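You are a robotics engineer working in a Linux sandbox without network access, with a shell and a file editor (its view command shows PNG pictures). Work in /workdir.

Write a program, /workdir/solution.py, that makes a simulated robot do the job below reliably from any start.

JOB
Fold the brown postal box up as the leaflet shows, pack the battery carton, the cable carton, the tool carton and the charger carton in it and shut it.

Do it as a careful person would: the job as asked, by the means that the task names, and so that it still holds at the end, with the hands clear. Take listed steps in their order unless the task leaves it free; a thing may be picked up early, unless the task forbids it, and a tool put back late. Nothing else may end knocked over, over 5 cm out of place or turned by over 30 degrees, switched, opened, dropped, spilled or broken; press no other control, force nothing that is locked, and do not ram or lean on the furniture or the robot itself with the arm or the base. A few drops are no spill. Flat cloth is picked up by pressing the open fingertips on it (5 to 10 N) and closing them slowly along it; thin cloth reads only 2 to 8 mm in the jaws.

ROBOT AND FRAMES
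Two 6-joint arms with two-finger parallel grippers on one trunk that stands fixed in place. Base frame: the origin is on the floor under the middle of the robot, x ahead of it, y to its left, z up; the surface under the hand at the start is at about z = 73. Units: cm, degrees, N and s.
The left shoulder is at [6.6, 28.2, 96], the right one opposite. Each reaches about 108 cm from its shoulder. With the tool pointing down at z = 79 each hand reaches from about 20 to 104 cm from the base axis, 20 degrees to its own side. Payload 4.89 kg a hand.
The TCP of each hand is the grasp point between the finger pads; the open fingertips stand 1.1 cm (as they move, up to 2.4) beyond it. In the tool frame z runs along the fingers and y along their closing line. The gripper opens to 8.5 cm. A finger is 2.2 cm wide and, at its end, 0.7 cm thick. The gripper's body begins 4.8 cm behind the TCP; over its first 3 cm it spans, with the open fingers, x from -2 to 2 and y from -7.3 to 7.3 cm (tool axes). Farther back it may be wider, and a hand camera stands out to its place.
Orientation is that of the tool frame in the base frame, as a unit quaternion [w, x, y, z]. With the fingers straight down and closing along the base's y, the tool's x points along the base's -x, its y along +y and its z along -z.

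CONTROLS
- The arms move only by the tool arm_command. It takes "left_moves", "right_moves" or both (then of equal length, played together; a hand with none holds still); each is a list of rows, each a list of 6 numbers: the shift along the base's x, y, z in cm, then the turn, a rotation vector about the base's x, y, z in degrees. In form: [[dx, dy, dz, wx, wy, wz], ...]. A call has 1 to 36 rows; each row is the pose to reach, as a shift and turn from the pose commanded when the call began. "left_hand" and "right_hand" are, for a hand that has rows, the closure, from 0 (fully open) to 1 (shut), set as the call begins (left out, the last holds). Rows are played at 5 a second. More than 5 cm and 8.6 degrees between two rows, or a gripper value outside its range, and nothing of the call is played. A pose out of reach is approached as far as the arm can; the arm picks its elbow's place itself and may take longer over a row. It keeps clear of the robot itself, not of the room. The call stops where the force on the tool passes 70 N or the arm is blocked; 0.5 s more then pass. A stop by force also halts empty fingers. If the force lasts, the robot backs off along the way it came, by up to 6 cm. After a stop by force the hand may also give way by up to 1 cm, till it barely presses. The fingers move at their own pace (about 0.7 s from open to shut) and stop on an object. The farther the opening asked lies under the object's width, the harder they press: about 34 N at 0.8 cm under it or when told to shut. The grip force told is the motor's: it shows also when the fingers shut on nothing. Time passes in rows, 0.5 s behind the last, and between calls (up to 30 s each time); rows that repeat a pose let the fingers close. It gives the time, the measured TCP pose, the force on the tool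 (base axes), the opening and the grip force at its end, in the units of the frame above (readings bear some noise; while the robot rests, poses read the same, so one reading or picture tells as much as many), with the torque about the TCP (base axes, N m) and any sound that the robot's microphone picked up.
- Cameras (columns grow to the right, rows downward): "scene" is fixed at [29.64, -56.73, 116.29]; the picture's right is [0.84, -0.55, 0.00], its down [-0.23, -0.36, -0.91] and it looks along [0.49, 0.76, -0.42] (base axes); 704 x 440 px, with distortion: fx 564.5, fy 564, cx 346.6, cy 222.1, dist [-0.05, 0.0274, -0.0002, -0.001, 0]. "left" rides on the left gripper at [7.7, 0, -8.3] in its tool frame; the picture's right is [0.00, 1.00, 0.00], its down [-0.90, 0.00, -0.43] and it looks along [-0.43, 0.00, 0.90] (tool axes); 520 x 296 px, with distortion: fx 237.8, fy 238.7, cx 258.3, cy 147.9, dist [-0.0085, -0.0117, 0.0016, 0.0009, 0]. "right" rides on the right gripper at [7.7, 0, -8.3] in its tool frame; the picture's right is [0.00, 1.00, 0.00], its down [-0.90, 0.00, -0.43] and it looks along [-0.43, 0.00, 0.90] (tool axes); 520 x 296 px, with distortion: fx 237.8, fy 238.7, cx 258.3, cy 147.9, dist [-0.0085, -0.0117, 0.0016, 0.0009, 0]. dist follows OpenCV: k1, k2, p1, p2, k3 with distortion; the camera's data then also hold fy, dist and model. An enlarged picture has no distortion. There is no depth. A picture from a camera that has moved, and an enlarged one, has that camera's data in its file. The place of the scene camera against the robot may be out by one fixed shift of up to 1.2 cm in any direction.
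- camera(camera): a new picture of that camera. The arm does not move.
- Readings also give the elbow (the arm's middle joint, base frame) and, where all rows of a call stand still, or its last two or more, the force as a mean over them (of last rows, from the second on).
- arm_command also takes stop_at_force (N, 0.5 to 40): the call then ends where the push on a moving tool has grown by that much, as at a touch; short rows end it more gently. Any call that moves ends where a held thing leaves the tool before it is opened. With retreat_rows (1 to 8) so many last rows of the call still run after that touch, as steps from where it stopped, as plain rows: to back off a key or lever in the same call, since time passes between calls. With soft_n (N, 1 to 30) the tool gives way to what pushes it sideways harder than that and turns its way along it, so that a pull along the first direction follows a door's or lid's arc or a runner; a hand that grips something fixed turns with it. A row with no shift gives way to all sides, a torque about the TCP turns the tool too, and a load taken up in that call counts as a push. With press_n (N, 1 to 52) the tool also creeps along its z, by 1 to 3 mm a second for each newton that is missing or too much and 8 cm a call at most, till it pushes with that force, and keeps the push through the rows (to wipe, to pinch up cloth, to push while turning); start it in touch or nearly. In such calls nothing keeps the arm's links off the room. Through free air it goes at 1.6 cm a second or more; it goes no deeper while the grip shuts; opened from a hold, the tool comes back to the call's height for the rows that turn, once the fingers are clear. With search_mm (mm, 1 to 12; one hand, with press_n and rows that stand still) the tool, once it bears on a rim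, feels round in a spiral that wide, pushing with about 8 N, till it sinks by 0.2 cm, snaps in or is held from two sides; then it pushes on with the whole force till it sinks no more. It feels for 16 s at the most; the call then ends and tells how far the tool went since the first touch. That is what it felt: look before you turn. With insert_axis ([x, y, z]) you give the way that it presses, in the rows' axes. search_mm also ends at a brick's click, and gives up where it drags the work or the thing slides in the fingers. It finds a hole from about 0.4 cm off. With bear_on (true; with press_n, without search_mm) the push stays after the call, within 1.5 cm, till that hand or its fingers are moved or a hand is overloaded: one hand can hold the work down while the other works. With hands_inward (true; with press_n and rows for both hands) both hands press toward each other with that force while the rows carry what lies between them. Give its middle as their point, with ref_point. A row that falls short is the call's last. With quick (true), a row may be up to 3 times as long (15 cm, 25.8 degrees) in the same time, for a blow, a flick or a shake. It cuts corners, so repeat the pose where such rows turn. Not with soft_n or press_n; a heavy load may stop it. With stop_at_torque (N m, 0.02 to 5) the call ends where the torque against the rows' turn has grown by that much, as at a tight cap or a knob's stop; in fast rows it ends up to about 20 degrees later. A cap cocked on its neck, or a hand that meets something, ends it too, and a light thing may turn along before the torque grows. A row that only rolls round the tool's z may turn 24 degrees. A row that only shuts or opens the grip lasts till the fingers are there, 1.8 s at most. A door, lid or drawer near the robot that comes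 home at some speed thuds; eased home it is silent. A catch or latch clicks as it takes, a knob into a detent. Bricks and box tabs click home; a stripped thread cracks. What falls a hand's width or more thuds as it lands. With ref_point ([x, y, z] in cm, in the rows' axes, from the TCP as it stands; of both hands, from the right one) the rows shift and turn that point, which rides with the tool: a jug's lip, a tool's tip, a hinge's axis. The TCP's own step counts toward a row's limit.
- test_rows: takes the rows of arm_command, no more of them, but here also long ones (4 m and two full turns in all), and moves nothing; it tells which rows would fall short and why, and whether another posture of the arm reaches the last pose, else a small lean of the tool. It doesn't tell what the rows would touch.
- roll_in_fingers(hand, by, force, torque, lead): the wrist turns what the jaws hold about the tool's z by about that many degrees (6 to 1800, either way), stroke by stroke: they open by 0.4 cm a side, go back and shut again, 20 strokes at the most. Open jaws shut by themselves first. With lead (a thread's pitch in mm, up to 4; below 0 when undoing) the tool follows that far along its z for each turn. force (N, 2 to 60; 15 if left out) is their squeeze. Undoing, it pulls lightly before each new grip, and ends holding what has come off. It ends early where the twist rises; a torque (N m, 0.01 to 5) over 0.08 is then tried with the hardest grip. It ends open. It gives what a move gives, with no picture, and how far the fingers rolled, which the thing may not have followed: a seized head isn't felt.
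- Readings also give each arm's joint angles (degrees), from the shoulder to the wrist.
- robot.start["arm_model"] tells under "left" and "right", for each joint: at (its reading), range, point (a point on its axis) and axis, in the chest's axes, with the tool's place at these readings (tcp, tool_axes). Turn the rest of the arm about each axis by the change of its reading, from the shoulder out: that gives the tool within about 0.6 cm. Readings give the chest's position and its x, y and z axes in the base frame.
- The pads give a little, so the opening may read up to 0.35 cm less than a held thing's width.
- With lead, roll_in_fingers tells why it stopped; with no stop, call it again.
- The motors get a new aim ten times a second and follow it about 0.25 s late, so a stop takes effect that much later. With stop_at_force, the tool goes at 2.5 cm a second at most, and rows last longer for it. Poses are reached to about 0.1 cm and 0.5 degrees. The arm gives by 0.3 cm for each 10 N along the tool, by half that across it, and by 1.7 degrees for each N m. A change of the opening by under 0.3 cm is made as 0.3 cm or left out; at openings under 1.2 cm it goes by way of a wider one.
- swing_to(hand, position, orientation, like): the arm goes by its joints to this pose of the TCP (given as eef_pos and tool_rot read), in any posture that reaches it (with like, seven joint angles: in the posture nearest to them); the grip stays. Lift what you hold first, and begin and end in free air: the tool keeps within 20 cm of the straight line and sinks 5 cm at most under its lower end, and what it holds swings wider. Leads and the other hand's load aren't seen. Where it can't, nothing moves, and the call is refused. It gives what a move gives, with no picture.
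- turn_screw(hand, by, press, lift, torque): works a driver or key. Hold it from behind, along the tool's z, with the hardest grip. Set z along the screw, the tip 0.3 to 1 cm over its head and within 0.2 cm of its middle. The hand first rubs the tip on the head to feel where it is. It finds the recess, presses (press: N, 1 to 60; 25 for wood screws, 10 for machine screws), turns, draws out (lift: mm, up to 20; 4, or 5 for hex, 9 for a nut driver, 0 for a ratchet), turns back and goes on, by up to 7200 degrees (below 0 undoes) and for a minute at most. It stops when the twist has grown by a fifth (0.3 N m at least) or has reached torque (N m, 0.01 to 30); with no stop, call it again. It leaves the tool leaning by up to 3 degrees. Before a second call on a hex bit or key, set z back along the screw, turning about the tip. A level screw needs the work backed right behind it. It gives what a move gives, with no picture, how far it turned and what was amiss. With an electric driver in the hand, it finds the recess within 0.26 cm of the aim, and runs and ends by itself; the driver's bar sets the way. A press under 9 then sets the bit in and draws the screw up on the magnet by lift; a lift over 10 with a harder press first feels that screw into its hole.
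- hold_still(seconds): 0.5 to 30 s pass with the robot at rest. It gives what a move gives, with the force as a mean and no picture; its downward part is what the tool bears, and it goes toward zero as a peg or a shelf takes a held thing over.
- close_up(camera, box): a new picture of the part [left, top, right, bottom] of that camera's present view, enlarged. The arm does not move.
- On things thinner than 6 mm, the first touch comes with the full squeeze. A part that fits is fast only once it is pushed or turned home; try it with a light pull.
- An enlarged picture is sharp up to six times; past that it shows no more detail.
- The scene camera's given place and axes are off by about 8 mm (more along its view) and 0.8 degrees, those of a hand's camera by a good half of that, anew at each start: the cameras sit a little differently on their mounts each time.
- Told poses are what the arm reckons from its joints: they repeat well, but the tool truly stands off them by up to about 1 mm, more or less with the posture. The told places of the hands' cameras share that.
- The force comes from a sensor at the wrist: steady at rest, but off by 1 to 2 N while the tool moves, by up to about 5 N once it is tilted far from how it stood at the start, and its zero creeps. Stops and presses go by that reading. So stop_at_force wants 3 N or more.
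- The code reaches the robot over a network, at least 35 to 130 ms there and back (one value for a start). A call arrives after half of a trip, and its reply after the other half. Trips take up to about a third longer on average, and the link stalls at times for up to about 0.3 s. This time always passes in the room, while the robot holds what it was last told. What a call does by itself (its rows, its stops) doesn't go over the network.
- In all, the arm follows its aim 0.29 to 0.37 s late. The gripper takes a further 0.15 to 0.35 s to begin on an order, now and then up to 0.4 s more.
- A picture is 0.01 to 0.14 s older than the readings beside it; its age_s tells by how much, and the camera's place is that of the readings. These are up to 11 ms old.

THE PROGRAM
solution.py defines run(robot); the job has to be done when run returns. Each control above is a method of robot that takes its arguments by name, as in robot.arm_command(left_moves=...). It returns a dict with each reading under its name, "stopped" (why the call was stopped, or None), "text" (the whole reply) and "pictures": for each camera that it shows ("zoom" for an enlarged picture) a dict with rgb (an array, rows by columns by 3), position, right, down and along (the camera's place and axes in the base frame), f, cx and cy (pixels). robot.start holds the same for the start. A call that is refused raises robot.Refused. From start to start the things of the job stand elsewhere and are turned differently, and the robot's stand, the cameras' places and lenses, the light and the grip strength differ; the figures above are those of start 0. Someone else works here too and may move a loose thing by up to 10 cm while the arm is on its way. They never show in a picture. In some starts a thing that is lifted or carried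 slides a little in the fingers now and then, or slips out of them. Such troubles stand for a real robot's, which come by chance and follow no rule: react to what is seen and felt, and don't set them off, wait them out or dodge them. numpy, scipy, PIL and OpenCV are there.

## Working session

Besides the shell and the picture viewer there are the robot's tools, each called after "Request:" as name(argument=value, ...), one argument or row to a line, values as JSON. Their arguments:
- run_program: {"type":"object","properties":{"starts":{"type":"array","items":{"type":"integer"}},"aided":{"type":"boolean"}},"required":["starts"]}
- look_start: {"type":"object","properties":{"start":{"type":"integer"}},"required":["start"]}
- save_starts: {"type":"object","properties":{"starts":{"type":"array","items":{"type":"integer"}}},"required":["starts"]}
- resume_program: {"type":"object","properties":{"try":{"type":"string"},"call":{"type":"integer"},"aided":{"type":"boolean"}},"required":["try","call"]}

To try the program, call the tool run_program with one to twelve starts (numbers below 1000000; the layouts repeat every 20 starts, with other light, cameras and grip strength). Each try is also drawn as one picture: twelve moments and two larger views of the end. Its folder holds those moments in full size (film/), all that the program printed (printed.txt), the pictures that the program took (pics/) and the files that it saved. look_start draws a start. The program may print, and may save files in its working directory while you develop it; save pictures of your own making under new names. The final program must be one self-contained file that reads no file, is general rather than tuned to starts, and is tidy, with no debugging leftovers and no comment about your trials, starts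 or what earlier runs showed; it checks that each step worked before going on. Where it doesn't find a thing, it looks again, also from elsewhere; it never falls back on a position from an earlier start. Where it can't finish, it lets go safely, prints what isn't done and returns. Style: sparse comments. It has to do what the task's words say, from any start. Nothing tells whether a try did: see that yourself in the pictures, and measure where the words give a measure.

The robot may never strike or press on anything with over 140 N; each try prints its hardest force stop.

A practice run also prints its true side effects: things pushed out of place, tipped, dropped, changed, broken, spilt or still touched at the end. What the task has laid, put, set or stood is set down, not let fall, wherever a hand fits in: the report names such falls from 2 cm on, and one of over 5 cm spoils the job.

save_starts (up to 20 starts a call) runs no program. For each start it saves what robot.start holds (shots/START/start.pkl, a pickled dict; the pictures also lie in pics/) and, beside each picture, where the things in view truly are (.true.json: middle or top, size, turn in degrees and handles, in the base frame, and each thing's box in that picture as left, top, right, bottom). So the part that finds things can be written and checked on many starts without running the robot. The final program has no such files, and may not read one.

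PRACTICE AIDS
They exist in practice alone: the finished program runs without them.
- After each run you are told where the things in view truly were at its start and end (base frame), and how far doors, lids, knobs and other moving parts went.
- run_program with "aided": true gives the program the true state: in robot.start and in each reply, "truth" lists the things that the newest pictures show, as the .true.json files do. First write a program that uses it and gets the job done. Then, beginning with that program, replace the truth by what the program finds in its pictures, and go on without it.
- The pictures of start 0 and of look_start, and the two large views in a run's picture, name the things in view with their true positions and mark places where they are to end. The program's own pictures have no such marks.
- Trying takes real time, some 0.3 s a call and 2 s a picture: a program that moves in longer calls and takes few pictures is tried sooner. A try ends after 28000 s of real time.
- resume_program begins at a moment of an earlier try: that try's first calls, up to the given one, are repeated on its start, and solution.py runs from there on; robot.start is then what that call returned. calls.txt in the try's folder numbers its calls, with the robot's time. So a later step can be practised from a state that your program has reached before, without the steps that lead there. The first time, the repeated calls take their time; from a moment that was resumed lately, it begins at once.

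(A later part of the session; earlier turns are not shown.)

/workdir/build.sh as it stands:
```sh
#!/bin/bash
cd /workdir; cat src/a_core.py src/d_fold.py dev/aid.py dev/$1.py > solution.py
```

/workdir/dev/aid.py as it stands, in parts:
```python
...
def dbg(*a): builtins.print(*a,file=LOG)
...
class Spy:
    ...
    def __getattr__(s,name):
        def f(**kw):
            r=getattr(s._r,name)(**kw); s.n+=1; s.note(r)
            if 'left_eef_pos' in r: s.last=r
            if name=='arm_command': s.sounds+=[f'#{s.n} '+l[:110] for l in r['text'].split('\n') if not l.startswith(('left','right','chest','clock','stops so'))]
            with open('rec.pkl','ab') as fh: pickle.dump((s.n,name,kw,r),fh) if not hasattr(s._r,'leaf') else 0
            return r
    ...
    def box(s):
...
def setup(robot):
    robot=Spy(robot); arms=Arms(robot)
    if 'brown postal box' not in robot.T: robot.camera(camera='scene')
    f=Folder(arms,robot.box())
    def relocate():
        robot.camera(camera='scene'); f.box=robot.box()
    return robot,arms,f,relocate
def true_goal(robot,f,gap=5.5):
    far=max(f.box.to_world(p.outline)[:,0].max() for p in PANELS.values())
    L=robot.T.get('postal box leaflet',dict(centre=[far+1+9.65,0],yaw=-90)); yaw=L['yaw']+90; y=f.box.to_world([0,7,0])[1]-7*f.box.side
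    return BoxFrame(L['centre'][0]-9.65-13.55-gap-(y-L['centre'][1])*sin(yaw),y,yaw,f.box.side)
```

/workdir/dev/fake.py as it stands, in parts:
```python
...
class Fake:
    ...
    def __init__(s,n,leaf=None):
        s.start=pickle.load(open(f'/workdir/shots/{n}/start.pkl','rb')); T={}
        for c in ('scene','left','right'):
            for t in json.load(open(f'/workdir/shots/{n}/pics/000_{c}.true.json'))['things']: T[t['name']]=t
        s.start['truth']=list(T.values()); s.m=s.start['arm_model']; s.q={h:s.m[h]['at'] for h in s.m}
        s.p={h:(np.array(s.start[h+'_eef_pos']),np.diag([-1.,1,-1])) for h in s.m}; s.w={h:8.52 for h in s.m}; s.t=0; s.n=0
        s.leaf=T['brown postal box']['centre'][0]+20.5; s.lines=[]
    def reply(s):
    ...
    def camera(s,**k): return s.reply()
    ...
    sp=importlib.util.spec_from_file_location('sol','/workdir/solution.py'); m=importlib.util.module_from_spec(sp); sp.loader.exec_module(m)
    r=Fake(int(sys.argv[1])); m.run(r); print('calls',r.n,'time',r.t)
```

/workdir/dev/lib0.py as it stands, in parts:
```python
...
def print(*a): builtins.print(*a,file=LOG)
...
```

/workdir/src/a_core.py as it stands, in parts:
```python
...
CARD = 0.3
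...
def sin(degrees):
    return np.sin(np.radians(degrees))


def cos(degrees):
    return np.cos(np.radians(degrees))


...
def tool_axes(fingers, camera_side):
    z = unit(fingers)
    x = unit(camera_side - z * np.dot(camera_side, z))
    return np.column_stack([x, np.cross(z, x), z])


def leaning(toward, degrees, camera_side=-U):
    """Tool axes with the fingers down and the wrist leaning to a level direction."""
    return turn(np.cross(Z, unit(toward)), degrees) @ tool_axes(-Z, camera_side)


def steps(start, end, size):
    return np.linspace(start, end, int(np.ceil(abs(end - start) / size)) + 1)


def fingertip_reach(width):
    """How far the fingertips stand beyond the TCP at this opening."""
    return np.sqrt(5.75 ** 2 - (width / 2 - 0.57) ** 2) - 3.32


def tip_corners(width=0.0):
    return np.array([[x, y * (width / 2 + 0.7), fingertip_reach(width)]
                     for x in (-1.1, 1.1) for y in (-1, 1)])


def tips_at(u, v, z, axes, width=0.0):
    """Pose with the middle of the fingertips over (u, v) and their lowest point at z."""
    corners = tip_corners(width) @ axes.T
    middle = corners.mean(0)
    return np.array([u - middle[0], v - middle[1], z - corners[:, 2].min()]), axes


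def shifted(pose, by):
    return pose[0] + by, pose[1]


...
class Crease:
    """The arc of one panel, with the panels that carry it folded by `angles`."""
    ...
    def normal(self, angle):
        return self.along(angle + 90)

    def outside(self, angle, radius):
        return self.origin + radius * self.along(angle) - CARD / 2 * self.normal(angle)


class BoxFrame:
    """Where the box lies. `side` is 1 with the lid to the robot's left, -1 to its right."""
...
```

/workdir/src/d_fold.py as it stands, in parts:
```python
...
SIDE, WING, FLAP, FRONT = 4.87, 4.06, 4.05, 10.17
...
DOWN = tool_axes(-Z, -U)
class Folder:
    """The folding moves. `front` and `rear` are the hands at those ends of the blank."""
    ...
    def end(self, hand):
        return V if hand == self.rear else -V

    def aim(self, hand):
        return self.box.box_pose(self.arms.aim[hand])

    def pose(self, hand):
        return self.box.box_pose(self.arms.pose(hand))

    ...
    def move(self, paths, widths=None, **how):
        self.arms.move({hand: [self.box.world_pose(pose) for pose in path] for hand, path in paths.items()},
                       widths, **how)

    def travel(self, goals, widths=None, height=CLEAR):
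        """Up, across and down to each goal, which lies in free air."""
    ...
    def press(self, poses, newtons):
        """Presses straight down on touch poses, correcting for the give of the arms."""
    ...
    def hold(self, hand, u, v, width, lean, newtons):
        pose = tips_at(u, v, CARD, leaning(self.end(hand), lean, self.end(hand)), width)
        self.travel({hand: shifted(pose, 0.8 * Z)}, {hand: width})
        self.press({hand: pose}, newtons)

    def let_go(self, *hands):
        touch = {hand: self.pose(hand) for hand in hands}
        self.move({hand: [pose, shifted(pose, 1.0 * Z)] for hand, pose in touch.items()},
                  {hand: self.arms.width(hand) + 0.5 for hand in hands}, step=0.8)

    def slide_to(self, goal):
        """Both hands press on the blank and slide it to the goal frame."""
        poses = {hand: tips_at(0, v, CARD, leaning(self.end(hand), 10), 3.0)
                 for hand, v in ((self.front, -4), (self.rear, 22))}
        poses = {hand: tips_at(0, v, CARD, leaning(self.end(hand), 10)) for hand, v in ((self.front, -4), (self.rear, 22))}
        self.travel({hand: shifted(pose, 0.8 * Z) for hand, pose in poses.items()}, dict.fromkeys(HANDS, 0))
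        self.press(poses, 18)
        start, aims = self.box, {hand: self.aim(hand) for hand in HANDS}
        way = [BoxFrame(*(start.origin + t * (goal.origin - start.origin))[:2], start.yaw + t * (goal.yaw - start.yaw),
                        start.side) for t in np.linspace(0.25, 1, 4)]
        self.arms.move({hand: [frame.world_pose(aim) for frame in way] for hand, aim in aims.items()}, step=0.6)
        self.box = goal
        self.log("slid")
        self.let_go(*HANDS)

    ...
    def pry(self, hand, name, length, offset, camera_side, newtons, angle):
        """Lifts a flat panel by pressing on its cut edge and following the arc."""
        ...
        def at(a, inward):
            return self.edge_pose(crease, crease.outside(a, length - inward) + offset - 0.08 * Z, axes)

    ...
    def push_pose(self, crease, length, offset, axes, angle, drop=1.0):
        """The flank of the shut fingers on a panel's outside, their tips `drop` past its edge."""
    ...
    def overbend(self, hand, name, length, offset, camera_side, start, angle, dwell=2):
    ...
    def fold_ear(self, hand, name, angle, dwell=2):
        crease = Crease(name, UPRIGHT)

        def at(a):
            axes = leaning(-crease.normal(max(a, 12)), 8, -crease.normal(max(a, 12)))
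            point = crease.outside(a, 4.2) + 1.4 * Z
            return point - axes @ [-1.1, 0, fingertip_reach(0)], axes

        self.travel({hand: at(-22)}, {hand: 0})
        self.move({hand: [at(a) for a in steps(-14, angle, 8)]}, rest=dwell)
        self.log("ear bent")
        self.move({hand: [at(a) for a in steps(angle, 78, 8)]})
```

```bash
cd /workdir; for d in $(ls -d runs/013*); do echo $d; cat $d/log.txt; done
```

```text
runs/013_start10
goal [66.89 -7.56 73.  ] 0
#5 t=11 slid: [68.2 -7.5 1]  L(7 2 17|0.0) R(6 -4 17|0.0)
#8 t=15 at: [68.2 -7.5 1]  L(-0 0 0|0.5) R(0 -0 -0|0.5)
#11 t=23 hold: [68.2 -7.5 1]  L(2 2 42|3.6) R(0 0 -0|0.5)
#13 t=29 edge: [68.2 -7.5 1]  L(7 -2 40|3.7) R(-17 0 3|0.0)
#14 t=32 pried 0.53: [68.2 -7.5 1] Ls=50 L(7 -2 40|3.8) R(-8 1 3|0.0)
#15 t=34 rest True: [68.2 -7.5 1] Ls=22 L(-4 2 43|3.6) R(0 -0 -0|0.0)
#16 t=39 bent 150 dwell 1 off [-0.17  0.01  0.41]: [68.2 -7.5 1] Ls=143 LFe=-16 LBe=-16 L(-2 -1 42|3.6) R(-8 0 10|0.0)
#17 t=41 rest: [68.2 -7.5 1] Ls=74 LFe=-4 LBe=-4 L(-2 -0 42|3.6) R(1 1 0|0.0)
#18 t=45 bent 150 dwell 1 off [-0.21  0.01  0.36]: [68.2 -7.5 1] Ls=143 LFe=-18 LBe=-18 L(-2 -1 42|3.6) R(-7 0 9|0.0)
#19 t=47 rest: [68.2 -7.5 1] Ls=78 LFe=-5 LBe=-5 L(-2 -0 42|3.6) R(1 1 -0|0.0)
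#20 t=54 bent 150 dwell 20 off [-0.15  0.01  0.25]: [68.2 -7.5 1] Ls=145 LFe=-23 LBe=-23 L(-2 -0 42|3.6) R(-6 -1 7|0.0)
#21 t=56 rest: [68.2 -7.5 1] Ls=85 LFe=-9 LBe=-9 L(-2 -0 43|3.6) R(0 0 -0|0.0)
#22 t=60 bent 160 dwell 1 off [-0.27  0.01  0.61]: [68.2 -7.5 1] Ls=149 LFe=-33 LBe=-33 L(-1 -0 42|3.6) R(-12 -2 14|0.0)
#23 t=62 rest: [68.2 -7.5 1] Ls=86 LFe=-18 LBe=-18 L(-2 -0 42|3.6) R(0 1 -0|0.0)
#25 t=68 edge: [68.2 -7.5 1] Rs=2 L(-9 2 45|3.6) R(17 3 -1|0.0)
#26 t=71 pried 0.53: [68.2 -7.5 1] Rs=48 L(-8 1 45|3.6) R(6 -0 1|0.0)
#27 t=73 rest True: [68.2 -7.5 1] Rs=20 L(-2 1 42|3.6) R(0 -0 0|0.0)
#28 t=78 bent 165 dwell 1 off [ 0.43 -0.05  1.08]: [68.2 -7.5 1] Rs=147 RFe=-27 RBe=-27 L(-2 1 42|3.6) R(6 -2 18|0.0)
#29 t=80 rest: [68.2 -7.5 1] Rs=76 RFe=-14 RBe=-14 L(-3 1 43|3.6) R(-0 -0 -0|0.0)
#30 t=88 bent 165 dwell 20 off [0.11 0.01 0.43]: [68.2 -7.5 1] Rs=158 RFe=-68 RBe=-68 L(-3 0 43|3.6) R(3 -1 8|0.0)
#31 t=90 rest: [68.2 -7.5 1] Rs=91 RFe=-34 RBe=-34 L(-3 1 43|3.6) R(-0 -0 -1|0.0)
#32 t=94 bent 175 dwell 1 off [ 0.2  -0.03  0.89]: [68.2 -7.5 1] Rs=160 RFe=-74 RBe=-76 L(-2 0 42|3.6) R(1 -2 18|0.0)
#33 t=97 rest: [68.2 -7.5 1] Rs=93 RFe=-38 RBe=-38 L(-4 1 43|3.6) R(-0 0 -0|0.0)
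runs/013_start11
goal [50.23  4.66 73.  ] 1.0
#4 t=9 slid: [51.6 4.8 2]  L(6 1 15|0.0) R(6 -2 16|0.0)
#7 t=13 at: [51.5 4.8 2]  L(-0 -1 -1|0.5) R(0 0 -0|0.5)
#9 t=20 hold: [51.5 4.8 2]  L(3 -1 43|3.7) R(0 0 -0|0.5)
#11 t=25 edge: [51.5 4.8 2]  L(9 -4 40|3.7) R(-14 -0 5|0.0)
#12 t=26 edge: [51.5 4.8 2]  L(9 -4 39|3.7) R(-18 -0 6|0.0)
#13 t=29 pried 0.72: [51.5 4.8 2] Ls=47 L(8 -3 40|3.8) R(-12 -2 6|0.0)
#14 t=31 rest True: [51.5 4.8 2] Ls=20 L(-2 -2 43|3.6) R(0 -0 -0|0.0)
#15 t=36 bent 150 dwell 1 off [-0.22  0.02  0.38]: [51.6 4.8 2] Ls=142 LFe=-15 LBe=-15 L(-1 -2 42|3.6) R(-8 -1 10|0.0)
#16 t=38 rest: [51.6 4.8 2] Ls=73 LFe=-3 LBe=-3 L(-1 -2 42|3.6) R(0 1 0|0.0)
#17 t=41 bent 150 dwell 1 off [-0.21  0.03  0.35]: [51.6 4.8 2] Ls=143 LFe=-16 LBe=-16 L(-0 -2 42|3.6) R(-8 -1 9|0.0)
#18 t=44 rest: [51.6 4.8 2] Ls=77 LFe=-4 LBe=-4 L(-1 -2 43|3.6) R(0 0 0|0.0)
#19 t=51 bent 150 dwell 20 off [-0.17 -0.    0.31]: [51.6 4.9 2] Ls=143 LFe=-20 LBe=-20 L(-0 -2 42|3.6) R(-6 -2 7|0.0)
#20 t=53 rest: [51.6 4.9 2] Ls=84 LFe=-7 LBe=-7 L(-0 -2 42|3.6) R(0 1 1|0.0)
#21 t=57 bent 160 dwell 1 off [-0.32  0.03  0.62]: [51.6 4.9 2] Ls=148 LFe=-30 LBe=-30 L(0 -1 41|3.6) R(-10 -3 16|0.0)
#22 t=59 rest: [51.6 4.9 2] Ls=86 LFe=-15 LBe=-15 L(-1 -2 42|3.6) R(-0 1 1|0.0)
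#24 t=64 edge: [51.6 4.9 2] Rs=2 L(-6 -0 44|3.7) R(16 2 0|0.0)
#25 t=65 edge: [51.6 4.9 2]  L(-6 -1 44|3.7) R(19 3 -0|0.0)
#26 t=68 pried 0.65: [51.5 4.8 2] Rs=51 L(-6 -0 44|3.6) R(9 -0 4|0.0)
#27 t=70 rest True: [51.5 4.8 2] Rs=23 L(-1 -0 42|3.6) R(-0 -0 0|0.0)
#28 t=76 bent 165 dwell 1 off [0.43 0.01 1.01]: [51.5 4.8 2] Rs=148 RFe=-28 RBe=-28 L(-1 -0 42|3.6) R(9 -2 19|0.0)
#29 t=78 rest: [51.5 4.8 2] Rs=77 RFe=-17 RBe=-17 L(-2 -0 43|3.6) R(1 -1 -0|0.0)
#30 t=86 bent 165 dwell 20 off [ 0.09 -0.01  0.39]: [51.5 4.8 2] Rs=158 RFe=-70 RBe=-70 L(-2 -0 42|3.6) R(4 -2 10|0.0)
#31 t=88 rest: [51.5 4.8 2] Rs=91 RFe=-37 RBe=-37 L(-2 0 42|3.6) R(0 -1 -0|0.0)
#32 t=92 bent 175 dwell 1 off [ 0.18 -0.03  0.89]: [51.5 4.8 2] Rs=161 RFe=-75 RBe=-77 L(-1 -0 42|3.6) R(4 -3 20|0.0)
#33 t=94 rest: [51.5 4.8 2] Rs=93 RFe=-39 RBe=-40 L(-2 -1 42|3.6) R(1 -1 -0|0.0)
runs/013_start5
goal [49.7  -6.11 73.  ] 0.0
#4 t=9 slid: [51.7 -6.0 8]  L(-10 2 20|0.0) R(8 -2 16|0.0)
#7 t=13 at: [51.7 -6.0 8]  L(0 1 0|0.5) R(0 0 -0|0.5)
#10 t=21 hold: [51.7 -6.0 8]  L(3 2 43|3.7) R(1 0 -0|0.5)
#12 t=26 edge: [51.7 -6.0 8]  L(8 3 41|3.8) R(-12 -2 5|0.0)
#13 t=27 edge: [51.7 -6.0 8]  L(8 3 41|3.8) R(-18 -4 7|0.0)
#14 t=30 pried 0.73: [51.7 -6.0 8] Ls=48 L(8 3 41|3.8) R(-11 -2 6|0.0)
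#15 t=32 rest True: [51.7 -6.0 8] Ls=20 L(-3 3 45|3.7) R(0 0 0|0.0)
#16 t=37 bent 150 dwell 1 off [-0.19  0.02  0.44]: [51.7 -6.0 8] Ls=141 LFe=-13 LBe=-13 L(-2 3 44|3.7) R(-6 0 8|0.0)
#17 t=39 rest: [51.7 -6.0 8] Ls=73 LFe=-1 LBe=-1 L(-2 3 44|3.7) R(0 0 0|0.0)
#18 t=42 bent 150 dwell 1 off [-0.19  0.01  0.38]: [51.8 -6.1 8] Ls=142 LFe=-14 LBe=-14 L(-2 3 44|3.7) R(-6 -0 9|0.0)
#19 t=44 rest: [51.8 -6.1 8] Ls=77 LFe=-2 LBe=-2 L(-2 3 44|3.7) R(0 -0 -0|0.0)
#20 t=52 bent 150 dwell 20 off [-0.14 -0.01  0.34]: [51.8 -6.1 8] Ls=143 LFe=-19 LBe=-19 L(-1 3 44|3.7) R(-5 -2 7|0.0)
#21 t=54 rest: [51.8 -6.1 8] Ls=84 LFe=-6 LBe=-6 L(-2 3 45|3.7) R(0 0 -0|0.0)
#22 t=58 bent 160 dwell 1 off [-0.25  0.    0.63]: [51.8 -6.1 8] Ls=148 LFe=-30 LBe=-30 L(-1 2 44|3.7) R(-9 -2 16|0.0)
#23 t=61 rest: [51.8 -6.1 8] Ls=86 LFe=-15 LBe=-15 L(-2 3 44|3.7) R(0 0 -0|0.0)
#25 t=66 edge: [51.8 -6.1 8] Rs=1 L(-6 2 46|3.7) R(18 3 0|0.0)
#26 t=69 pried 0.53: [51.8 -6.1 8] Rs=50 L(-6 2 45|3.7) R(8 1 3|0.0)
#27 t=71 rest True: [51.8 -6.1 8] Rs=22 L(-1 2 43|3.6) R(-0 -0 0|0.0)
#28 t=76 bent 165 dwell 1 off [ 0.55 -0.03  1.  ]: [51.8 -6.1 8] Rs=148 RFe=-30 RBe=-30 L(0 1 43|3.6) R(8 0 21|0.0)
#29 t=78 rest: [51.8 -6.1 8] Rs=77 RFe=-19 RBe=-19 L(-0 1 44|3.6) R(-1 -0 0|0.0)
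#30 t=86 bent 165 dwell 20 off [ 0.2  -0.01  0.39]: [51.8 -6.1 8] Rs=158 RFe=-71 RBe=-71 L(-0 2 43|3.6) R(4 0 11|0.0)
#31 t=88 rest: [51.8 -6.1 8] Rs=92 RFe=-37 RBe=-37 L(-1 1 43|3.6) R(-1 -0 0|0.0)
#32 t=92 bent 175 dwell 1 off [0.3  0.   0.88]: [51.8 -6.1 8] Rs=161 RFe=-75 RBe=-78 L(0 1 43|3.6) R(2 -1 23|0.0)
#33 t=95 rest: [51.8 -6.1 8] Rs=93 RFe=-40 RBe=-40 L(-0 2 43|3.6) R(-1 -0 0|0.0)
```

```bash
cd /workdir && cat > tmp/rec.py <<'E'
import pickle,numpy as np
np.set_printoptions(precision=2,suppress=True,linewidth=200)
def load(d):
    out=[]
    with open(f'/workdir/runs/{d}/rec.pkl','rb') as f:
        while True:
            try: out.append(pickle.load(f))
            except EOFError: break
    return out
E
python3 - <<'E'
import sys; sys.path.insert(0,'/workdir/tmp')
from rec import *
for d in ('013_start11','013_start5'):
    for n,name,kw,r in load(d)[:5]:
        if name=='arm_command': print(n,len(kw['left_moves']),*[ (np.array(kw[h+'_moves'][-1][:3]),r[h+'_eef_pos'],r[h+'_ft_force']) for h in ('left','right')])
print(r.keys()); print(r['text'])
E
```

```text
Traceback (most recent call last):
  File "<stdin>", line 6, in <module>
NameError: name 'r' is not defined
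```

```bash
cd /workdir && ls -la runs/013_start11; cat runs/013_start11/calls.txt | head -8 | cut -c1-300; sed -i "s/if not hasattr(s._r,'leaf') else 0/if type(s._r).__name__!='Fake' else 0/" dev/aid.py; grep -n Fake dev/aid.py | cut -c1-200
```

```text
total 1428
drwxr-xr-x  4 agent agent    4096 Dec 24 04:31 .
drwxr-xr-x 19 agent agent    4096 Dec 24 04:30 ..
-rw-r--r--  1 agent agent     708 Jan  1  1970 calls.txt
drwxr-xr-x  2 agent agent    4096 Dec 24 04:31 film
-rw-r--r--  1 agent agent 1415697 Jan  1  1970 film.png
-rw-r--r--  1 agent agent    2102 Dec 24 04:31 log.txt
drwxr-xr-x  2 agent agent    4096 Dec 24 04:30 pics
-rw-r--r--  1 agent agent       0 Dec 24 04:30 printed.txt
-rw-r--r--  1 agent agent       0 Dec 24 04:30 rec.pkl
-rw-r--r--  1 agent agent   19632 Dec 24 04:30 solution.py
1 4.1 s arm_command
2 5.5 s arm_command
3 6.6 s arm_command
4 9.0 s arm_command
5 10.6 s arm_command
6 12.9 s arm_command
7 13.0 s camera
8 17.4 s arm_command
19:            with open('rec.pkl','ab') as fh: pickle.dump((s.n,name,kw,r),fh) if type(s._r).__name__!='Fake' else 0
```

View /workdir/runs/013_start5/film.png

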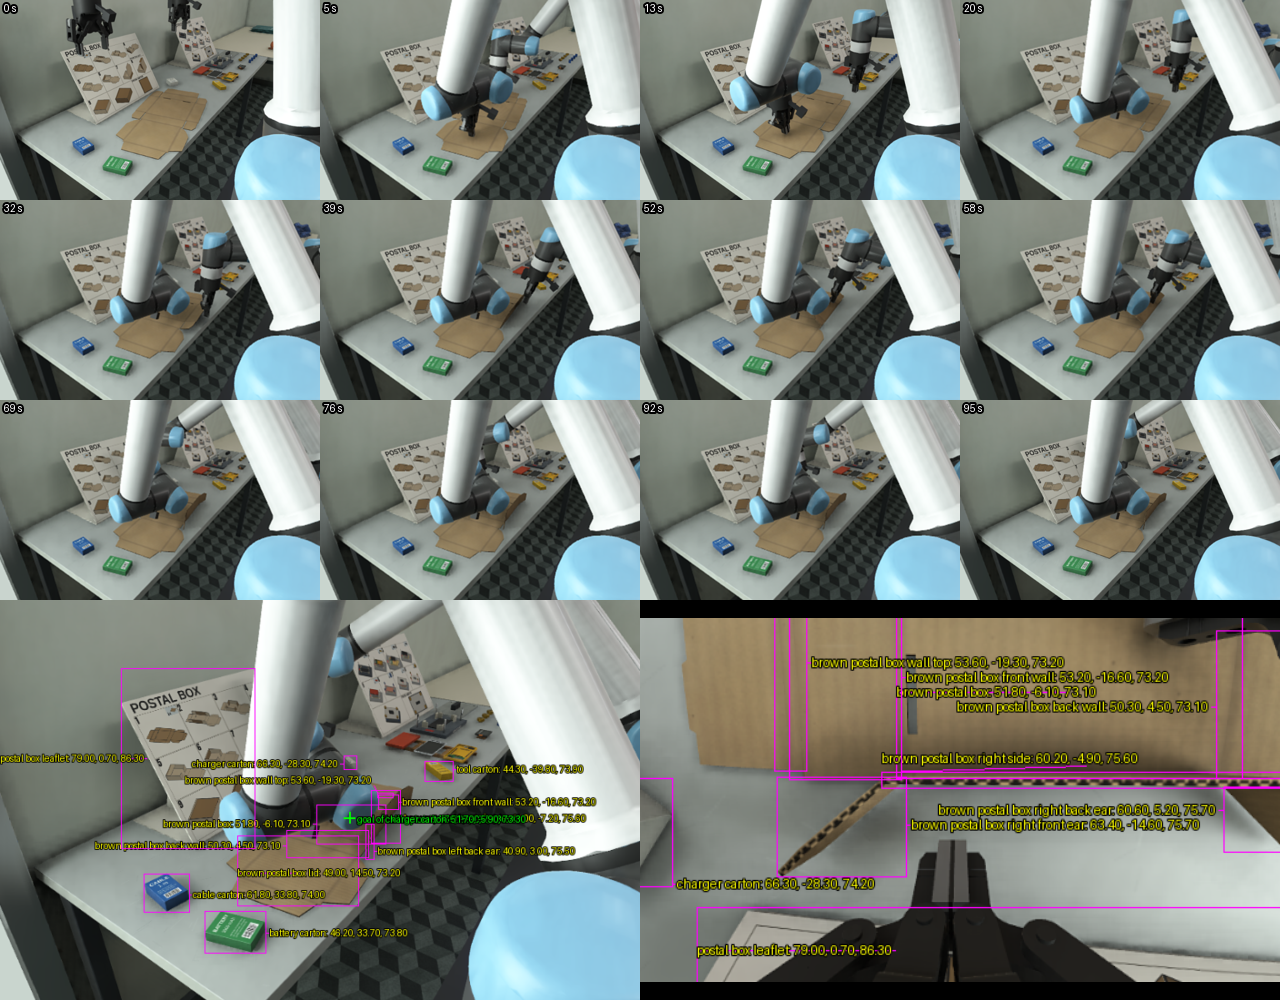

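```bash
cd /workdir
python3 - <<'E'
s=open('/workdir/src/d_fold.py').read()
s=s.replace("""        poses = {hand: tips_at(0, v, CARD, leaning(self.end(hand), 10), 3.0)
                 for hand, v in ((self.front, -4), (self.rear, 22))}
""","")
s=s.replace("""        self.press(poses, 18)
""","""        self.press(poses, 18)
        self.log(f"pressed {self.arms.pose('left')[0]} {self.arms.pose('right')[0]} aim {self.arms.aim['left'][0]} {self.arms.aim['right'][0]}")
""").replace("""        self.log("slid")
""","""        self.log(f"slid {self.arms.pose('left')[0]} {self.arms.pose('right')[0]} aim {self.arms.aim['left'][0]} {self.arms.aim['right'][0]}")
""")
s=s.replace("at(-22)","at(-30)").replace("steps(-14, angle, 8)","steps(-22, angle, 8)")
s=s.rstrip()+'''

    def roll_front(self):
        hand, crease = self.front, Crease("front wall")
        self.pry(hand, "front wall", FRONT, 0 * U, -V, 10, 30)
        self.log("rest")
        width = 6.0

        def inner_tip(v, z, w=width):
            return tips_at(0, v - w / 2, z, DOWN, w)

        lean = leaning(-V, 20, -V)
        arc = [self.push_pose(crease, FRONT, 0 * U, lean, a, 1.0 + a / 60) for a in steps(9, 90, 7)]
        self.move({hand: [shifted(arc[0], -V)] + arc + arc[-1:]}, step=2.5)
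        self.log("front up")
        self.move({hand: arc[-1:3:-2]})
        start = crease.outside(35, 8.8)
        self.move({hand: [inner_tip(start[1] - 3.5, start[2])]}, {hand: width})
        self.log("rest")
        path = [inner_tip(p[1] - 1.6, p[2]) for p in (crease.outside(a, 8.8) for a in steps(45, 90, 9))]
        self.move({hand: path})
        self.log("up again")
        for a in steps(10, 90, 10):
            self.move({hand: [inner_tip(-8.16 + 4.0 * sin(a) - 0.15 * cos(a) - 0.7 * min(1, (100 - a) / 30), 5.06 + 4.0 * cos(a) + 0.15 * sin(a))]})
            self.log(f"top {a}")
        for a, w in ((20, 5.2), (35, 4.3), (50, 3.4), (65, 2.6), (78, 1.8), (90, 1.0), (90, 0.5)):
            self.move({hand: [inner_tip(-7.46 + 3.7 * cos(a) + 0.15 * sin(a) - max(0, 1 - w) / 2, 5.06 - 3.7 * sin(a) + 0.15 * cos(a), w)]},
                      {hand: w}, step=0.6)
            self.log(f"inner {a}")
        self.move({hand: [inner_tip(-6.3, 1.5, 3.0)]}, {hand: 3.0}, rest=2)
        self.log("released")


'''
open('/workdir/src/d_fold.py','w').write(s)
s=open('/workdir/dev/fake.py').read()
s=s.replace("    r=Fake(int","    m.Folder.press=lambda s,p,n:s.move({h:[q] for h,q in p.items()}); m.GIVE=0.002\n    r=Fake(int")
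s=s.replace("s.leaf=T['brown postal box']['centre'][0]+20.5","s.leaf=T['postal box leaflet']['centre'][0]-9.65 if 'postal box leaflet' in T else T['brown postal box']['centre'][0]+18")
open('/workdir/dev/fake.py','w').write(s)
E
cat > dev/t4.py <<'E'
def run(robot):
    robot,arms,f,relocate=setup(robot)
    g=true_goal(robot,f); dbg('goal',g.origin,g.yaw)
    for i in range(3):
        if np.linalg.norm(f.box.origin-g.origin)<.6 and abs(f.box.yaw-g.yaw)<3: break
        f.slide_to(BoxFrame(g.origin[0]-.8,g.origin[1],g.yaw,g.side)); relocate(); f.log('at')
    f.travel({f.front:tips_at(-12,-10,8,DOWN)})
    f.hold(f.rear,0,3.5,3.5,35,45); f.log('hold')
    for n in ('near side','far side'):
        ok=f.pry(f.front,n,SIDE,2.5*V,-U,19,52); f.log(f'rest {ok}')
        f.overbend(f.front,n,SIDE,-5.5*V,-U,21,152,45); f.log('rest')
    relocate()
    for n in ('near front ear','far front ear'):
        f.fold_ear(f.front,n,158,10); f.log('rest')
    f.hold(f.front,0,-10.5,6,25,25); f.let_go(f.rear); f.log('swap')
    f.travel({f.rear:tips_at(0,10,9,tool_axes(-Z,V))})
    for n in ('near back ear','far back ear'):
        f.fold_ear(f.rear,n,160,20); f.log('rest')
    f.hold(f.rear,0,3.5,3.5,35,45); f.let_go(f.front); relocate(); f.log('hold')
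    f.roll_front()
    f.travel({f.front:tips_at(0,-14,14,tool_axes(-Z,-U))}); robot.camera(camera=f.front); f.log('end')
E
./build.sh t4; python3 dev/fake.py 11; python3 dev/fake.py 2;  python3 dev/fake.py 16
```

```text
call 26 t=61 hands 1.1 arms 11.9 leaflet -0.5
call 27 t=63 hands 2.7 arms 11.5 leaflet -0.8
call 28 t=64 hands 2.7 arms 11.5 leaflet -0.4
call 29 t=65 hands 2.6 arms 11.4 leaflet -0.3
call 30 t=66 hands 2.6 arms 11.4 leaflet -0.3
call 31 t=69 hands 1.7 arms 11.4 leaflet -0.3
call 32 t=71 hands 1.8 arms 11.8 leaflet -0.2
call 33 t=79 hands 4.5 arms 14.4 leaflet -2.5
call 35 t=88 hands 6.8 arms 18.0 leaflet 1.2
call 39 t=105 hands 99.0 arms 23.6 leaflet -2.5
call 40 t=112 hands 4.5 arms 15.1 leaflet -2.1
call 50 t=144 hands 99.0 arms 26.0 leaflet -2.2
call 51 t=152 hands 8.8 arms 17.4 leaflet -1.7
calls 85 time 205.10000000000008
call 26 t=63 hands 1.1 arms 10.3 leaflet -1.0
call 27 t=65 hands 2.7 arms 9.9 leaflet -1.3
call 28 t=66 hands 2.7 arms 9.9 leaflet -0.8
call 29 t=67 hands 2.6 arms 9.9 leaflet -0.8
call 30 t=68 hands 2.6 arms 9.9 leaflet -0.8
call 31 t=71 hands 1.5 arms 9.9 leaflet -0.8
call 32 t=73 hands 1.7 arms 10.4 leaflet -0.7
call 33 t=81 hands 4.7 arms 12.5 leaflet -2.2
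call 35 t=89 hands 6.7 arms 16.9 leaflet 1.5
call 39 t=107 hands 99.0 arms 22.7 leaflet -1.5
call 40 t=114 hands 4.9 arms 15.1 leaflet -1.1
call 50 t=146 hands 99.0 arms 24.3 leaflet -3.5
call 51 t=154 hands 8.5 arms 17.4 leaflet -3.1
calls 85 time 207.10000000000008
call 26 t=60 hands 1.1 arms 9.5 leaflet 0.1
call 27 t=62 hands 2.7 arms 9.1 leaflet -0.2
call 28 t=63 hands 2.7 arms 9.1 leaflet 0.3
call 29 t=64 hands 2.7 arms 9.1 leaflet 0.3
call 30 t=65 hands 2.6 arms 9.1 leaflet 0.3
call 31 t=68 hands 1.7 arms 9.1 leaflet 0.3
call 32 t=70 hands 1.8 arms 9.6 leaflet 0.4
call 33 t=78 hands 4.6 arms 11.8 leaflet -1.8
call 35 t=87 hands 6.8 arms 16.3 leaflet 1.9
call 39 t=104 hands 99.0 arms 21.9 leaflet -1.8
call 40 t=112 hands 4.5 arms 15.1 leaflet -1.3 right j6
call 50 t=143 hands 99.0 arms 23.5 leaflet -1.6
call 51 t=151 hands 8.7 arms 17.1 leaflet -1.2
calls 85 time 204.3000000000001
```

```bash
cd /workdir && python3 - <<'E'
s=open('/workdir/src/d_fold.py').read()
s=s.replace("""            axes = leaning(-crease.normal(max(a, 12)), 8, -crease.normal(max(a, 12)))
            point = crease.outside(a, 4.2) + 1.4 * Z
            return point - axes @ [-1.1, 0, fingertip_reach(0)], axes
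""","""            normal, facing = crease.normal(a), crease.normal(np.clip(a, 0, 135))
            axes = leaning(-normal, 12, -crease.up[0] * facing)
            corners = tip_corners() @ axes.T
            middle = corners.mean(0)
            return crease.outside(a, 4.0) + 1.6 * Z - middle - ((corners - middle) @ normal).max() * normal, axes
""")
open('/workdir/src/d_fold.py','w').write(s)
s=open('/workdir/dev/aid.py').read()
s=s.replace("robot.camera(camera='scene'); f.box=robot.box()","robot.camera(camera='scene'); f.box=robot.box() if type(robot._r).__name__!='Fake' else f.box")
open('/workdir/dev/aid.py','w').write(s)
E
./build.sh t4; for n in 11 2 16 10; do python3 dev/fake.py $n; done
```

```text
call 26 t=59 hands 1.1 arms 11.9 leaflet 3.5
call 27 t=61 hands 2.7 arms 11.6 leaflet 3.2
call 28 t=62 hands 2.7 arms 11.6 leaflet 3.7
call 29 t=63 hands 2.6 arms 11.6 leaflet 3.7
call 30 t=64 hands 2.6 arms 11.6 leaflet 3.8
call 31 t=67 hands 1.7 arms 11.6 leaflet 3.8
call 32 t=69 hands 1.8 arms 11.9 leaflet 3.8
call 33 t=77 hands 4.5 arms 14.5 leaflet 1.6
calls 85 time 209.90000000000012
call 26 t=59 hands 1.1 arms 9.8 leaflet 3.6
call 27 t=61 hands 2.7 arms 9.5 leaflet 3.3
call 28 t=62 hands 2.7 arms 9.5 leaflet 3.8
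call 29 t=64 hands 2.6 arms 9.5 leaflet 3.8
call 30 t=65 hands 2.6 arms 9.5 leaflet 3.9
call 31 t=68 hands 1.5 arms 9.5 leaflet 3.9
call 32 t=70 hands 1.7 arms 10.0 leaflet 3.9
call 33 t=78 hands 4.7 arms 12.1 leaflet 1.9
call 51 t=154 hands 99.0 arms 17.5 leaflet 6.0 right j6
call 52 t=156 hands 99.0 arms 17.5 leaflet 12.2 right j6
call 53 t=159 hands 99.0 arms 17.5 leaflet 11.9 right j6
calls 85 time 210.5000000000001
call 26 t=59 hands 1.1 arms 9.9 leaflet 3.5
call 27 t=61 hands 2.7 arms 9.6 leaflet 3.2
call 28 t=62 hands 2.7 arms 9.6 leaflet 3.7
call 29 t=63 hands 2.7 arms 9.6 leaflet 3.7
call 30 t=64 hands 2.6 arms 9.6 leaflet 3.8
call 31 t=67 hands 1.7 arms 9.6 leaflet 3.8
call 32 t=69 hands 1.8 arms 10.0 leaflet 3.8
call 33 t=77 hands 4.6 arms 12.2 leaflet 1.9
calls 85 time 209.70000000000013
call 26 t=60 hands 1.2 arms 10.6 leaflet 6.3
call 27 t=62 hands 2.7 arms 10.3 leaflet 6.0
call 28 t=63 hands 2.7 arms 10.2 leaflet 6.4
call 29 t=64 hands 2.7 arms 10.2 leaflet 6.5
call 30 t=65 hands 2.6 arms 10.2 leaflet 6.5
call 31 t=68 hands 1.7 arms 10.2 leaflet 6.5
call 32 t=70 hands 1.8 arms 10.7 leaflet 6.6
calls 85 time 210.7000000000001
```

Request:
run_program(
  starts=[5],
  aided=true,
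)

```text
start 5: the program crashed; ended at 239 s after 89 calls; force stops 0; side effects: kit box is still touched; kit box inner is still touched; picture: runs/014_start5/film.png
truly, at the start (base frame, cm): brown postal box middle [52.5, -5.9, 73.1], turned 14.0 degrees; battery carton middle [46.2, 33.7, 73.8], turned -73.0 degrees; brown postal box inside top [52.4, -5.8, 73.3], turned 14.0 degrees; cable carton middle [61.8, 33.8, 74.0], turned -98.0 degrees; tool carton middle [44.3, -39.8, 73.9], turned 53.0 degrees; charger carton middle [66.3, -28.3, 74.2], turned -122.0 degrees; brown postal box inner wall middle [56.3, -21.6, 73.1], turned to 0.0 degrees (shut 90.0, open 0.0); brown postal box wall top middle [55.7, -19.0, 73.1], turned to -0.0 degrees (shut 90.0, open 0.0); brown postal box front wall middle [55.0, -16.2, 73.1], turned to -0.0 degrees (shut 90.0, open 0.0); brown postal box right lid wing middle [57.2, 16.9, 73.1], turned to 0.0 degrees (shut 90.0, open 0.0); brown postal box right front ear middle [65.8, -13.7, 73.1], turned to -0.0 degrees (shut 90.0, open 0.0); brown postal box left front ear middle [44.3, -19.0, 73.1], turned to -0.0 degrees (shut 90.0, open 0.0); brown postal box lid flap middle [45.2, 23.6, 73.1], turned to 0.0 degrees (shut 90.0, open 0.0); brown postal box right back ear middle [60.7, 7.0, 73.1], turned to 0.0 degrees (shut 90.0, open 0.0); brown postal box lid middle [47.5, 14.2, 73.1], turned to 0.0 degrees (shut 90.0, open 0.0); postal box leaflet middle [78.4, 1.0, 86.3], turned -90.0 degrees
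truly, at the end (base frame, cm): brown postal box middle [51.0, -6.0, 73.1], turned 6.0 degrees; battery carton middle [46.2, 33.7, 73.8], turned -73.0 degrees; brown postal box inside top [51.0, -5.8, 73.3], turned 6.0 degrees; cable carton middle [61.8, 33.8, 74.0], turned -98.0 degrees; tool carton middle [44.3, -39.8, 73.9], turned 53.0 degrees; charger carton middle [66.3, -28.3, 74.2], turned -122.0 degrees; brown postal box inner wall middle [51.8, -14.4, 80.1], turned to 2.3 degrees (shut 90.0, open 0.0); brown postal box wall top middle [52.0, -16.0, 77.8], turned to 60.2 degrees (shut 90.0, open 0.0); brown postal box back wall middle [49.9, 4.6, 73.2], turned to 0.5 degrees (shut 90.0, open 0.0); brown postal box left back ear middle [44.0, 1.6, 75.8], turned to 79.7 degrees (shut 90.0, open 0.0); brown postal box right back ear middle [56.2, 2.7, 75.8], turned to 84.1 degrees (shut 90.0, open 0.0); brown postal box front wall middle [51.9, -15.2, 75.4], turned to 64.0 degrees (shut 90.0, open 0.0); brown postal box left side middle [42.2, -6.9, 75.6], turned to 85.8 degrees (shut 90.0, open 0.0); brown postal box right front ear middle [57.7, -13.4, 75.8], turned to 86.1 degrees (shut 90.0, open 0.0); brown postal box left front ear middle [45.9, -14.6, 75.8], turned to 86.1 degrees (shut 90.0, open 0.0); brown postal box right side middle [59.8, -5.1, 75.6], turned to 85.9 degrees (shut 90.0, open 0.0)
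truly, parts that move: brown postal box inner wall turns from 90 (shut) to 0 (open) degrees: 0 at the start, 0 to 13.5 on the way, 2.3 at the end; brown postal box wall top turns from 90 (shut) to 0 (open) degrees: -0 at the start, -0 to 85.8 on the way, 60.2 at the end; brown postal box front wall turns from 90 (shut) to 0 (open) degrees: -0 at the start, -0.1 to 93.1 on the way, 64 at the end; brown postal box right lid wing turns from 90 (shut) to 0 (open) degrees: 0 at the start, 0 to 0.1 on the way, 0.1 at the end; brown postal box right front ear turns from 90 (shut) to 0 (open) degrees: -0 at the start, -23.4 to 152.6 on the way, 86.1 at the end; brown postal box left front ear turns from 90 (shut) to 0 (open) degrees: -0 at the start, -23.1 to 152.8 on the way, 86.1 at the end; brown postal box lid flap turns from 90 (shut) to 0 (open) degrees: 0 at the start, 0 to 0.1 on the way, 0.1 at the end; brown postal box right back ear turns from 90 (shut) to 0 (open) degrees: 0 at the start, -23.4 to 153.4 on the way, 84.1 at the end
Traceback (most recent call last):
  File "solution.py", line 478, in run
    f.travel({f.front:tips_at(0,-14,14,tool_axes(-Z,-U))}); robot.camera(camera=f.front); f.log('end')
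    ~~~~~~~~^^^^^^^^^^^^^^^^^^^^^^^^^^^^^^^^^^^^^^^^^^^^^^
  File "solution.py", line 266, in travel
    self.move(paths, widths, rest=2)
    ~~~~~~~~~^^^^^^^^^^^^^^^^^^^^^^^
  File "solution.py", line 257, in move
    self.arms.move({hand: [self.box.world_pose(pose) for pose in path] for hand, path in paths.items()},
    ~~~~~~~~~~~~~~^^^^^^^^^^^^^^^^^^^^^^^^^^^^^^^^^^^^^^^^^^^^^^^^^^^^^^^^^^^^^^^^^^^^^^^^^^^^^^^^^^^^^^
  File "solution.py", line 223, in move
    raise Failed(f"a move was stopped: {self.reading['stopped']}")
<run_path>.Failed: a move was stopped: stopped in row 3 (right hand): the held thing left the tool; the commanded pose is now the measured one
```

```bash
cd /workdir; cat > last.sh <<'E'
#!/bin/bash
cd /workdir; n=$(ls runs | tail -1 | cut -c1-3); for d in runs/${n}_*; do echo $d; cat $d/log.txt; done
E
chmod +x last.sh; ./last.sh
```

```text
runs/014_start5
goal [49.7  -6.11 73.  ] 0.0
#3 t=7 pressed [47.11 15.85 75.61] [ 53.55 -10.24  75.64] aim [46.93 15.84 74.89] [ 53.37 -10.25  74.9 ]: [52.5 -5.9 14]  L(2 2 18|0.0) R(2 0 17|0.0)
#4 t=9 slid [48.55 16.35 75.61] [ 49.14 -10.55  75.64] aim [48.7  16.34 74.89] [ 48.72 -10.53  74.9 ]: [51.5 -6.0 9]  L(-10 1 21|0.0) R(8 -1 16|0.0)
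#6 t=11 at: [51.5 -6.0 9]  L(0 1 0|0.5) R(0 -0 -0|0.5)
#9 t=16 pressed [48.14 16.16 75.6 ] [ 52.06 -10.42  75.63] aim [47.98 16.16 74.81] [ 51.9  -10.46  74.95]: [51.5 -6.0 9]  L(0 0 21|0.0) R(1 3 18|0.0)
#10 t=18 slid [48.59 16.27 75.6 ] [ 49.04 -10.62  75.65] aim [48.69 16.32 74.81] [ 48.65 -10.58  74.95]: [51.2 -6.0 7]  L(-9 -0 23|0.0) R(7 -1 15|0.0)
#12 t=20 at: [51.2 -6.0 7]  L(0 0 0|0.4) R(0 0 -0|0.6)
#15 t=24 pressed [48.34 16.22 75.61] [ 51.71 -10.4   75.65] aim [48.22 16.25 74.87] [ 51.58 -10.41  74.82]: [51.2 -6.0 7]  L(1 1 19|0.0) R(0 -1 21|0.0)
#16 t=27 slid [48.64 16.3  75.6 ] [ 49.17 -10.56  75.65] aim [48.68 16.34 74.87] [ 48.72 -10.53  74.82]: [50.9 -6.0 6]  L(-8 -0 20|0.0) R(9 -1 17|0.0)
#18 t=28 at: [50.9 -6.0 6]  L(-0 1 0|0.5) R(1 -0 -1|0.5)
#22 t=38 hold: [51.0 -6.0 6]  L(1 0 45|3.8) R(0 0 -0|0.5)
#24 t=44 edge: [51.0 -6.0 6]  L(8 1 43|3.8) R(-12 -0 5|0.0)
#25 t=45 edge: [51.0 -6.0 6]  L(8 1 43|3.8) R(-20 -1 8|0.0)
#26 t=48 pried 0.76: [51.0 -6.0 6] Ls=48 L(8 1 43|3.8) R(-12 0 5|0.0)
#27 t=51 rest True: [51.0 -6.0 6] Ls=21 L(-2 2 45|3.7) R(0 -0 0|0.0)
#29 t=65 bent 152 dwell 45 off [-0.09  0.01  0.41]: [51.0 -6.0 6] Ls=144 LFe=-23 LBe=-23 L(0 3 45|3.7) R(-4 -0 8|0.0)
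#30 t=68 rest: [51.0 -6.0 6] Ls=86 LFe=-10 LBe=-10 L(-1 3 46|3.7) R(0 -0 -0|0.0)
#32 t=74 edge: [51.0 -6.0 6] Rs=2 L(-6 1 47|3.7) R(17 2 1|0.0)
#33 t=77 pried 0.53: [51.0 -6.0 6] Rs=50 L(-5 1 47|3.7) R(8 0 3|0.0)
#34 t=79 rest True: [51.0 -6.0 6] Rs=22 L(0 2 45|3.7) R(0 0 0|0.0)
#36 t=93 bent 152 dwell 45 off [ 0.25 -0.05  0.45]: [51.0 -6.0 6] Rs=144 RFe=-23 RBe=-23 L(-1 2 45|3.7) R(5 0 8|0.0)
#37 t=95 rest: [51.0 -6.0 6] Rs=86 RFe=-10 RBe=-10 L(-1 2 45|3.7) R(-0 0 1|0.0)
#40 t=106 ear bent: [51.0 -6.0 6] Ls=80 LFe=153 L(-1 1 45|3.7) R(1 -0 1|0.0)
#41 t=109 rest: [51.0 -6.0 6] LFe=85 L(-1 2 45|3.7) R(1 -0 1|0.0)
#43 t=120 ear bent: [51.0 -6.0 6] Rs=79 RFe=153 L(-1 1 45|3.7) R(0 -1 0|0.0)
#44 t=123 rest: [51.0 -6.0 6] RFe=85 L(-1 2 45|3.7) R(0 0 0|0.0)
#48 t=135 swap: [51.0 -6.0 6] T=1 L(0 2 -0|4.2) R(0 -1 26|6.2)
#52 t=152 ear bent: [51.0 -6.0 6] LBe=155 L(1 0 0|0.0) R(0 -1 27|6.2)
#53 t=155 rest: [51.0 -6.0 6] LBe=90 L(1 0 0|0.0) R(-0 -2 27|6.2)
#56 t=170 ear bent: [51.0 -6.0 6] Rs=80 RBe=153 L(-0 1 1|0.0) R(-0 -2 27|6.2)
#57 t=173 rest: [51.0 -6.0 6] RBe=89 L(0 1 0|0.0) R(-0 -1 27|6.2)
#62 t=185 hold: [51.0 -6.0 6] LBe=80 RBe=84 L(2 3 42|3.7) R(1 -0 0|6.8)
#64 t=190 edge: [51.0 -6.0 6]  L(-0 10 44|3.7) R(3 -14 2|0.0)
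#65 t=191 edge: [51.0 -6.0 6]  L(-0 10 43|3.7) R(-0 -10 2|0.0)
#66 t=194 pried 0.13: [51.0 -6.0 6] F=19 T=12 I=10 L(-0 10 44|3.7) R(1 -4 1|0.0)
#67 t=196 rest: [51.0 -6.0 6] F=5 T=1 I=1 L(1 4 44|3.7) R(-0 0 0|0.0)
#68 t=200 front up: [51.0 -6.0 6] LFe=89 RFe=89 F=86 T=6 I=5 L(2 5 44|3.7) R(1 -2 2|0.0)
#70 t=205 rest: [51.0 -6.0 6] LFe=85 RFe=85 F=41 T=1 I=1 L(1 6 44|3.7) R(-0 0 0|6.0)
#71 t=207 up again: [51.0 -6.0 6] LFe=88 RFe=88 F=85 T=4 I=4 L(1 4 43|3.7) R(1 -2 0|6.0)
#72 t=208 top 10.0: [51.0 -6.0 6] LFe=91 RFe=91 F=91 T=8 I=7 L(2 5 43|3.7) R(0 -3 -1|6.0)
#73 t=209 top 20.0: [51.0 -6.0 6] Rs=79 LFe=100 RFe=99 F=92 T=10 I=9 L(1 5 43|3.7) R(0 -3 -0|6.0)
#74 t=210 top 30.0: [51.0 -6.0 6] LFe=106 RFe=105 F=93 T=13 I=11 L(1 5 43|3.7) R(0 -2 3|6.0)
#75 t=211 top 40.0: [51.0 -6.0 6] LFe=107 RFe=106 T=17 I=13 L(1 5 43|3.7) R(2 -2 3|6.1)
#76 t=212 top 50.0: [51.0 -6.0 6] T=21 L(1 5 43|3.7) R(1 -2 4|6.2)
#77 t=213 top 60.0: [51.0 -6.0 6] T=28 L(1 5 44|3.7) R(-1 -2 4|6.2)
#78 t=214 top 70.0: [51.0 -6.0 6] T=33 L(1 5 43|3.7) R(0 -1 5|6.2)
#79 t=215 top 80.0: [51.0 -6.0 6] LFe=106 RFe=105 T=41 I=12 L(1 5 43|3.7) R(0 -0 5|6.3)
#80 t=216 top 90.0: [51.0 -6.0 6] LFe=105 T=47 L(1 4 44|3.7) R(-1 -1 5|6.4)
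#81 t=218 inner 20: [51.0 -6.0 6] Rs=80 LFe=104 RFe=104 F=92 T=53 I=14 L(1 5 43|3.7) R(1 -2 5|5.8)
#82 t=220 inner 35: [51.0 -6.0 6] Ls=82 Rs=82 LFe=105 RFe=105 T=58 I=10 L(1 5 43|3.7) R(0 -5 8|4.7)
#83 t=222 inner 50: [51.0 -6.0 6] LFe=104 RFe=104 F=90 T=63 I=11 L(1 4 43|3.7) R(-2 -3 14|4.7)
#84 t=223 inner 65: [51.0 -6.0 6] Ls=84 Rs=84 LFe=100 RFe=100 F=87 T=71 I=12 L(2 5 43|3.7) R(-2 0 12|4.8)
#85 t=224 inner 78: [51.0 -6.0 6] Ls=85 Rs=85 LFe=94 RFe=94 F=82 T=77 I=13 L(2 5 43|3.7) R(-3 0 12|4.9)
#86 t=225 inner 90: [51.0 -6.0 6] Ls=86 Rs=86 LFe=89 RFe=89 F=77 T=82 L(2 5 43|3.7) R(-2 -0 12|4.9)
#87 t=230 inner 90: [51.0 -6.0 6] Rs=87 T=84 I=11 L(1 4 43|3.7) R(-2 -1 11|4.9)
#88 t=237 released: [51.0 -6.0 6] Ls=87 LFe=88 RFe=88 F=76 T=86 I=10 L(2 4 43|3.7) R(-1 -1 10|4.9)
```

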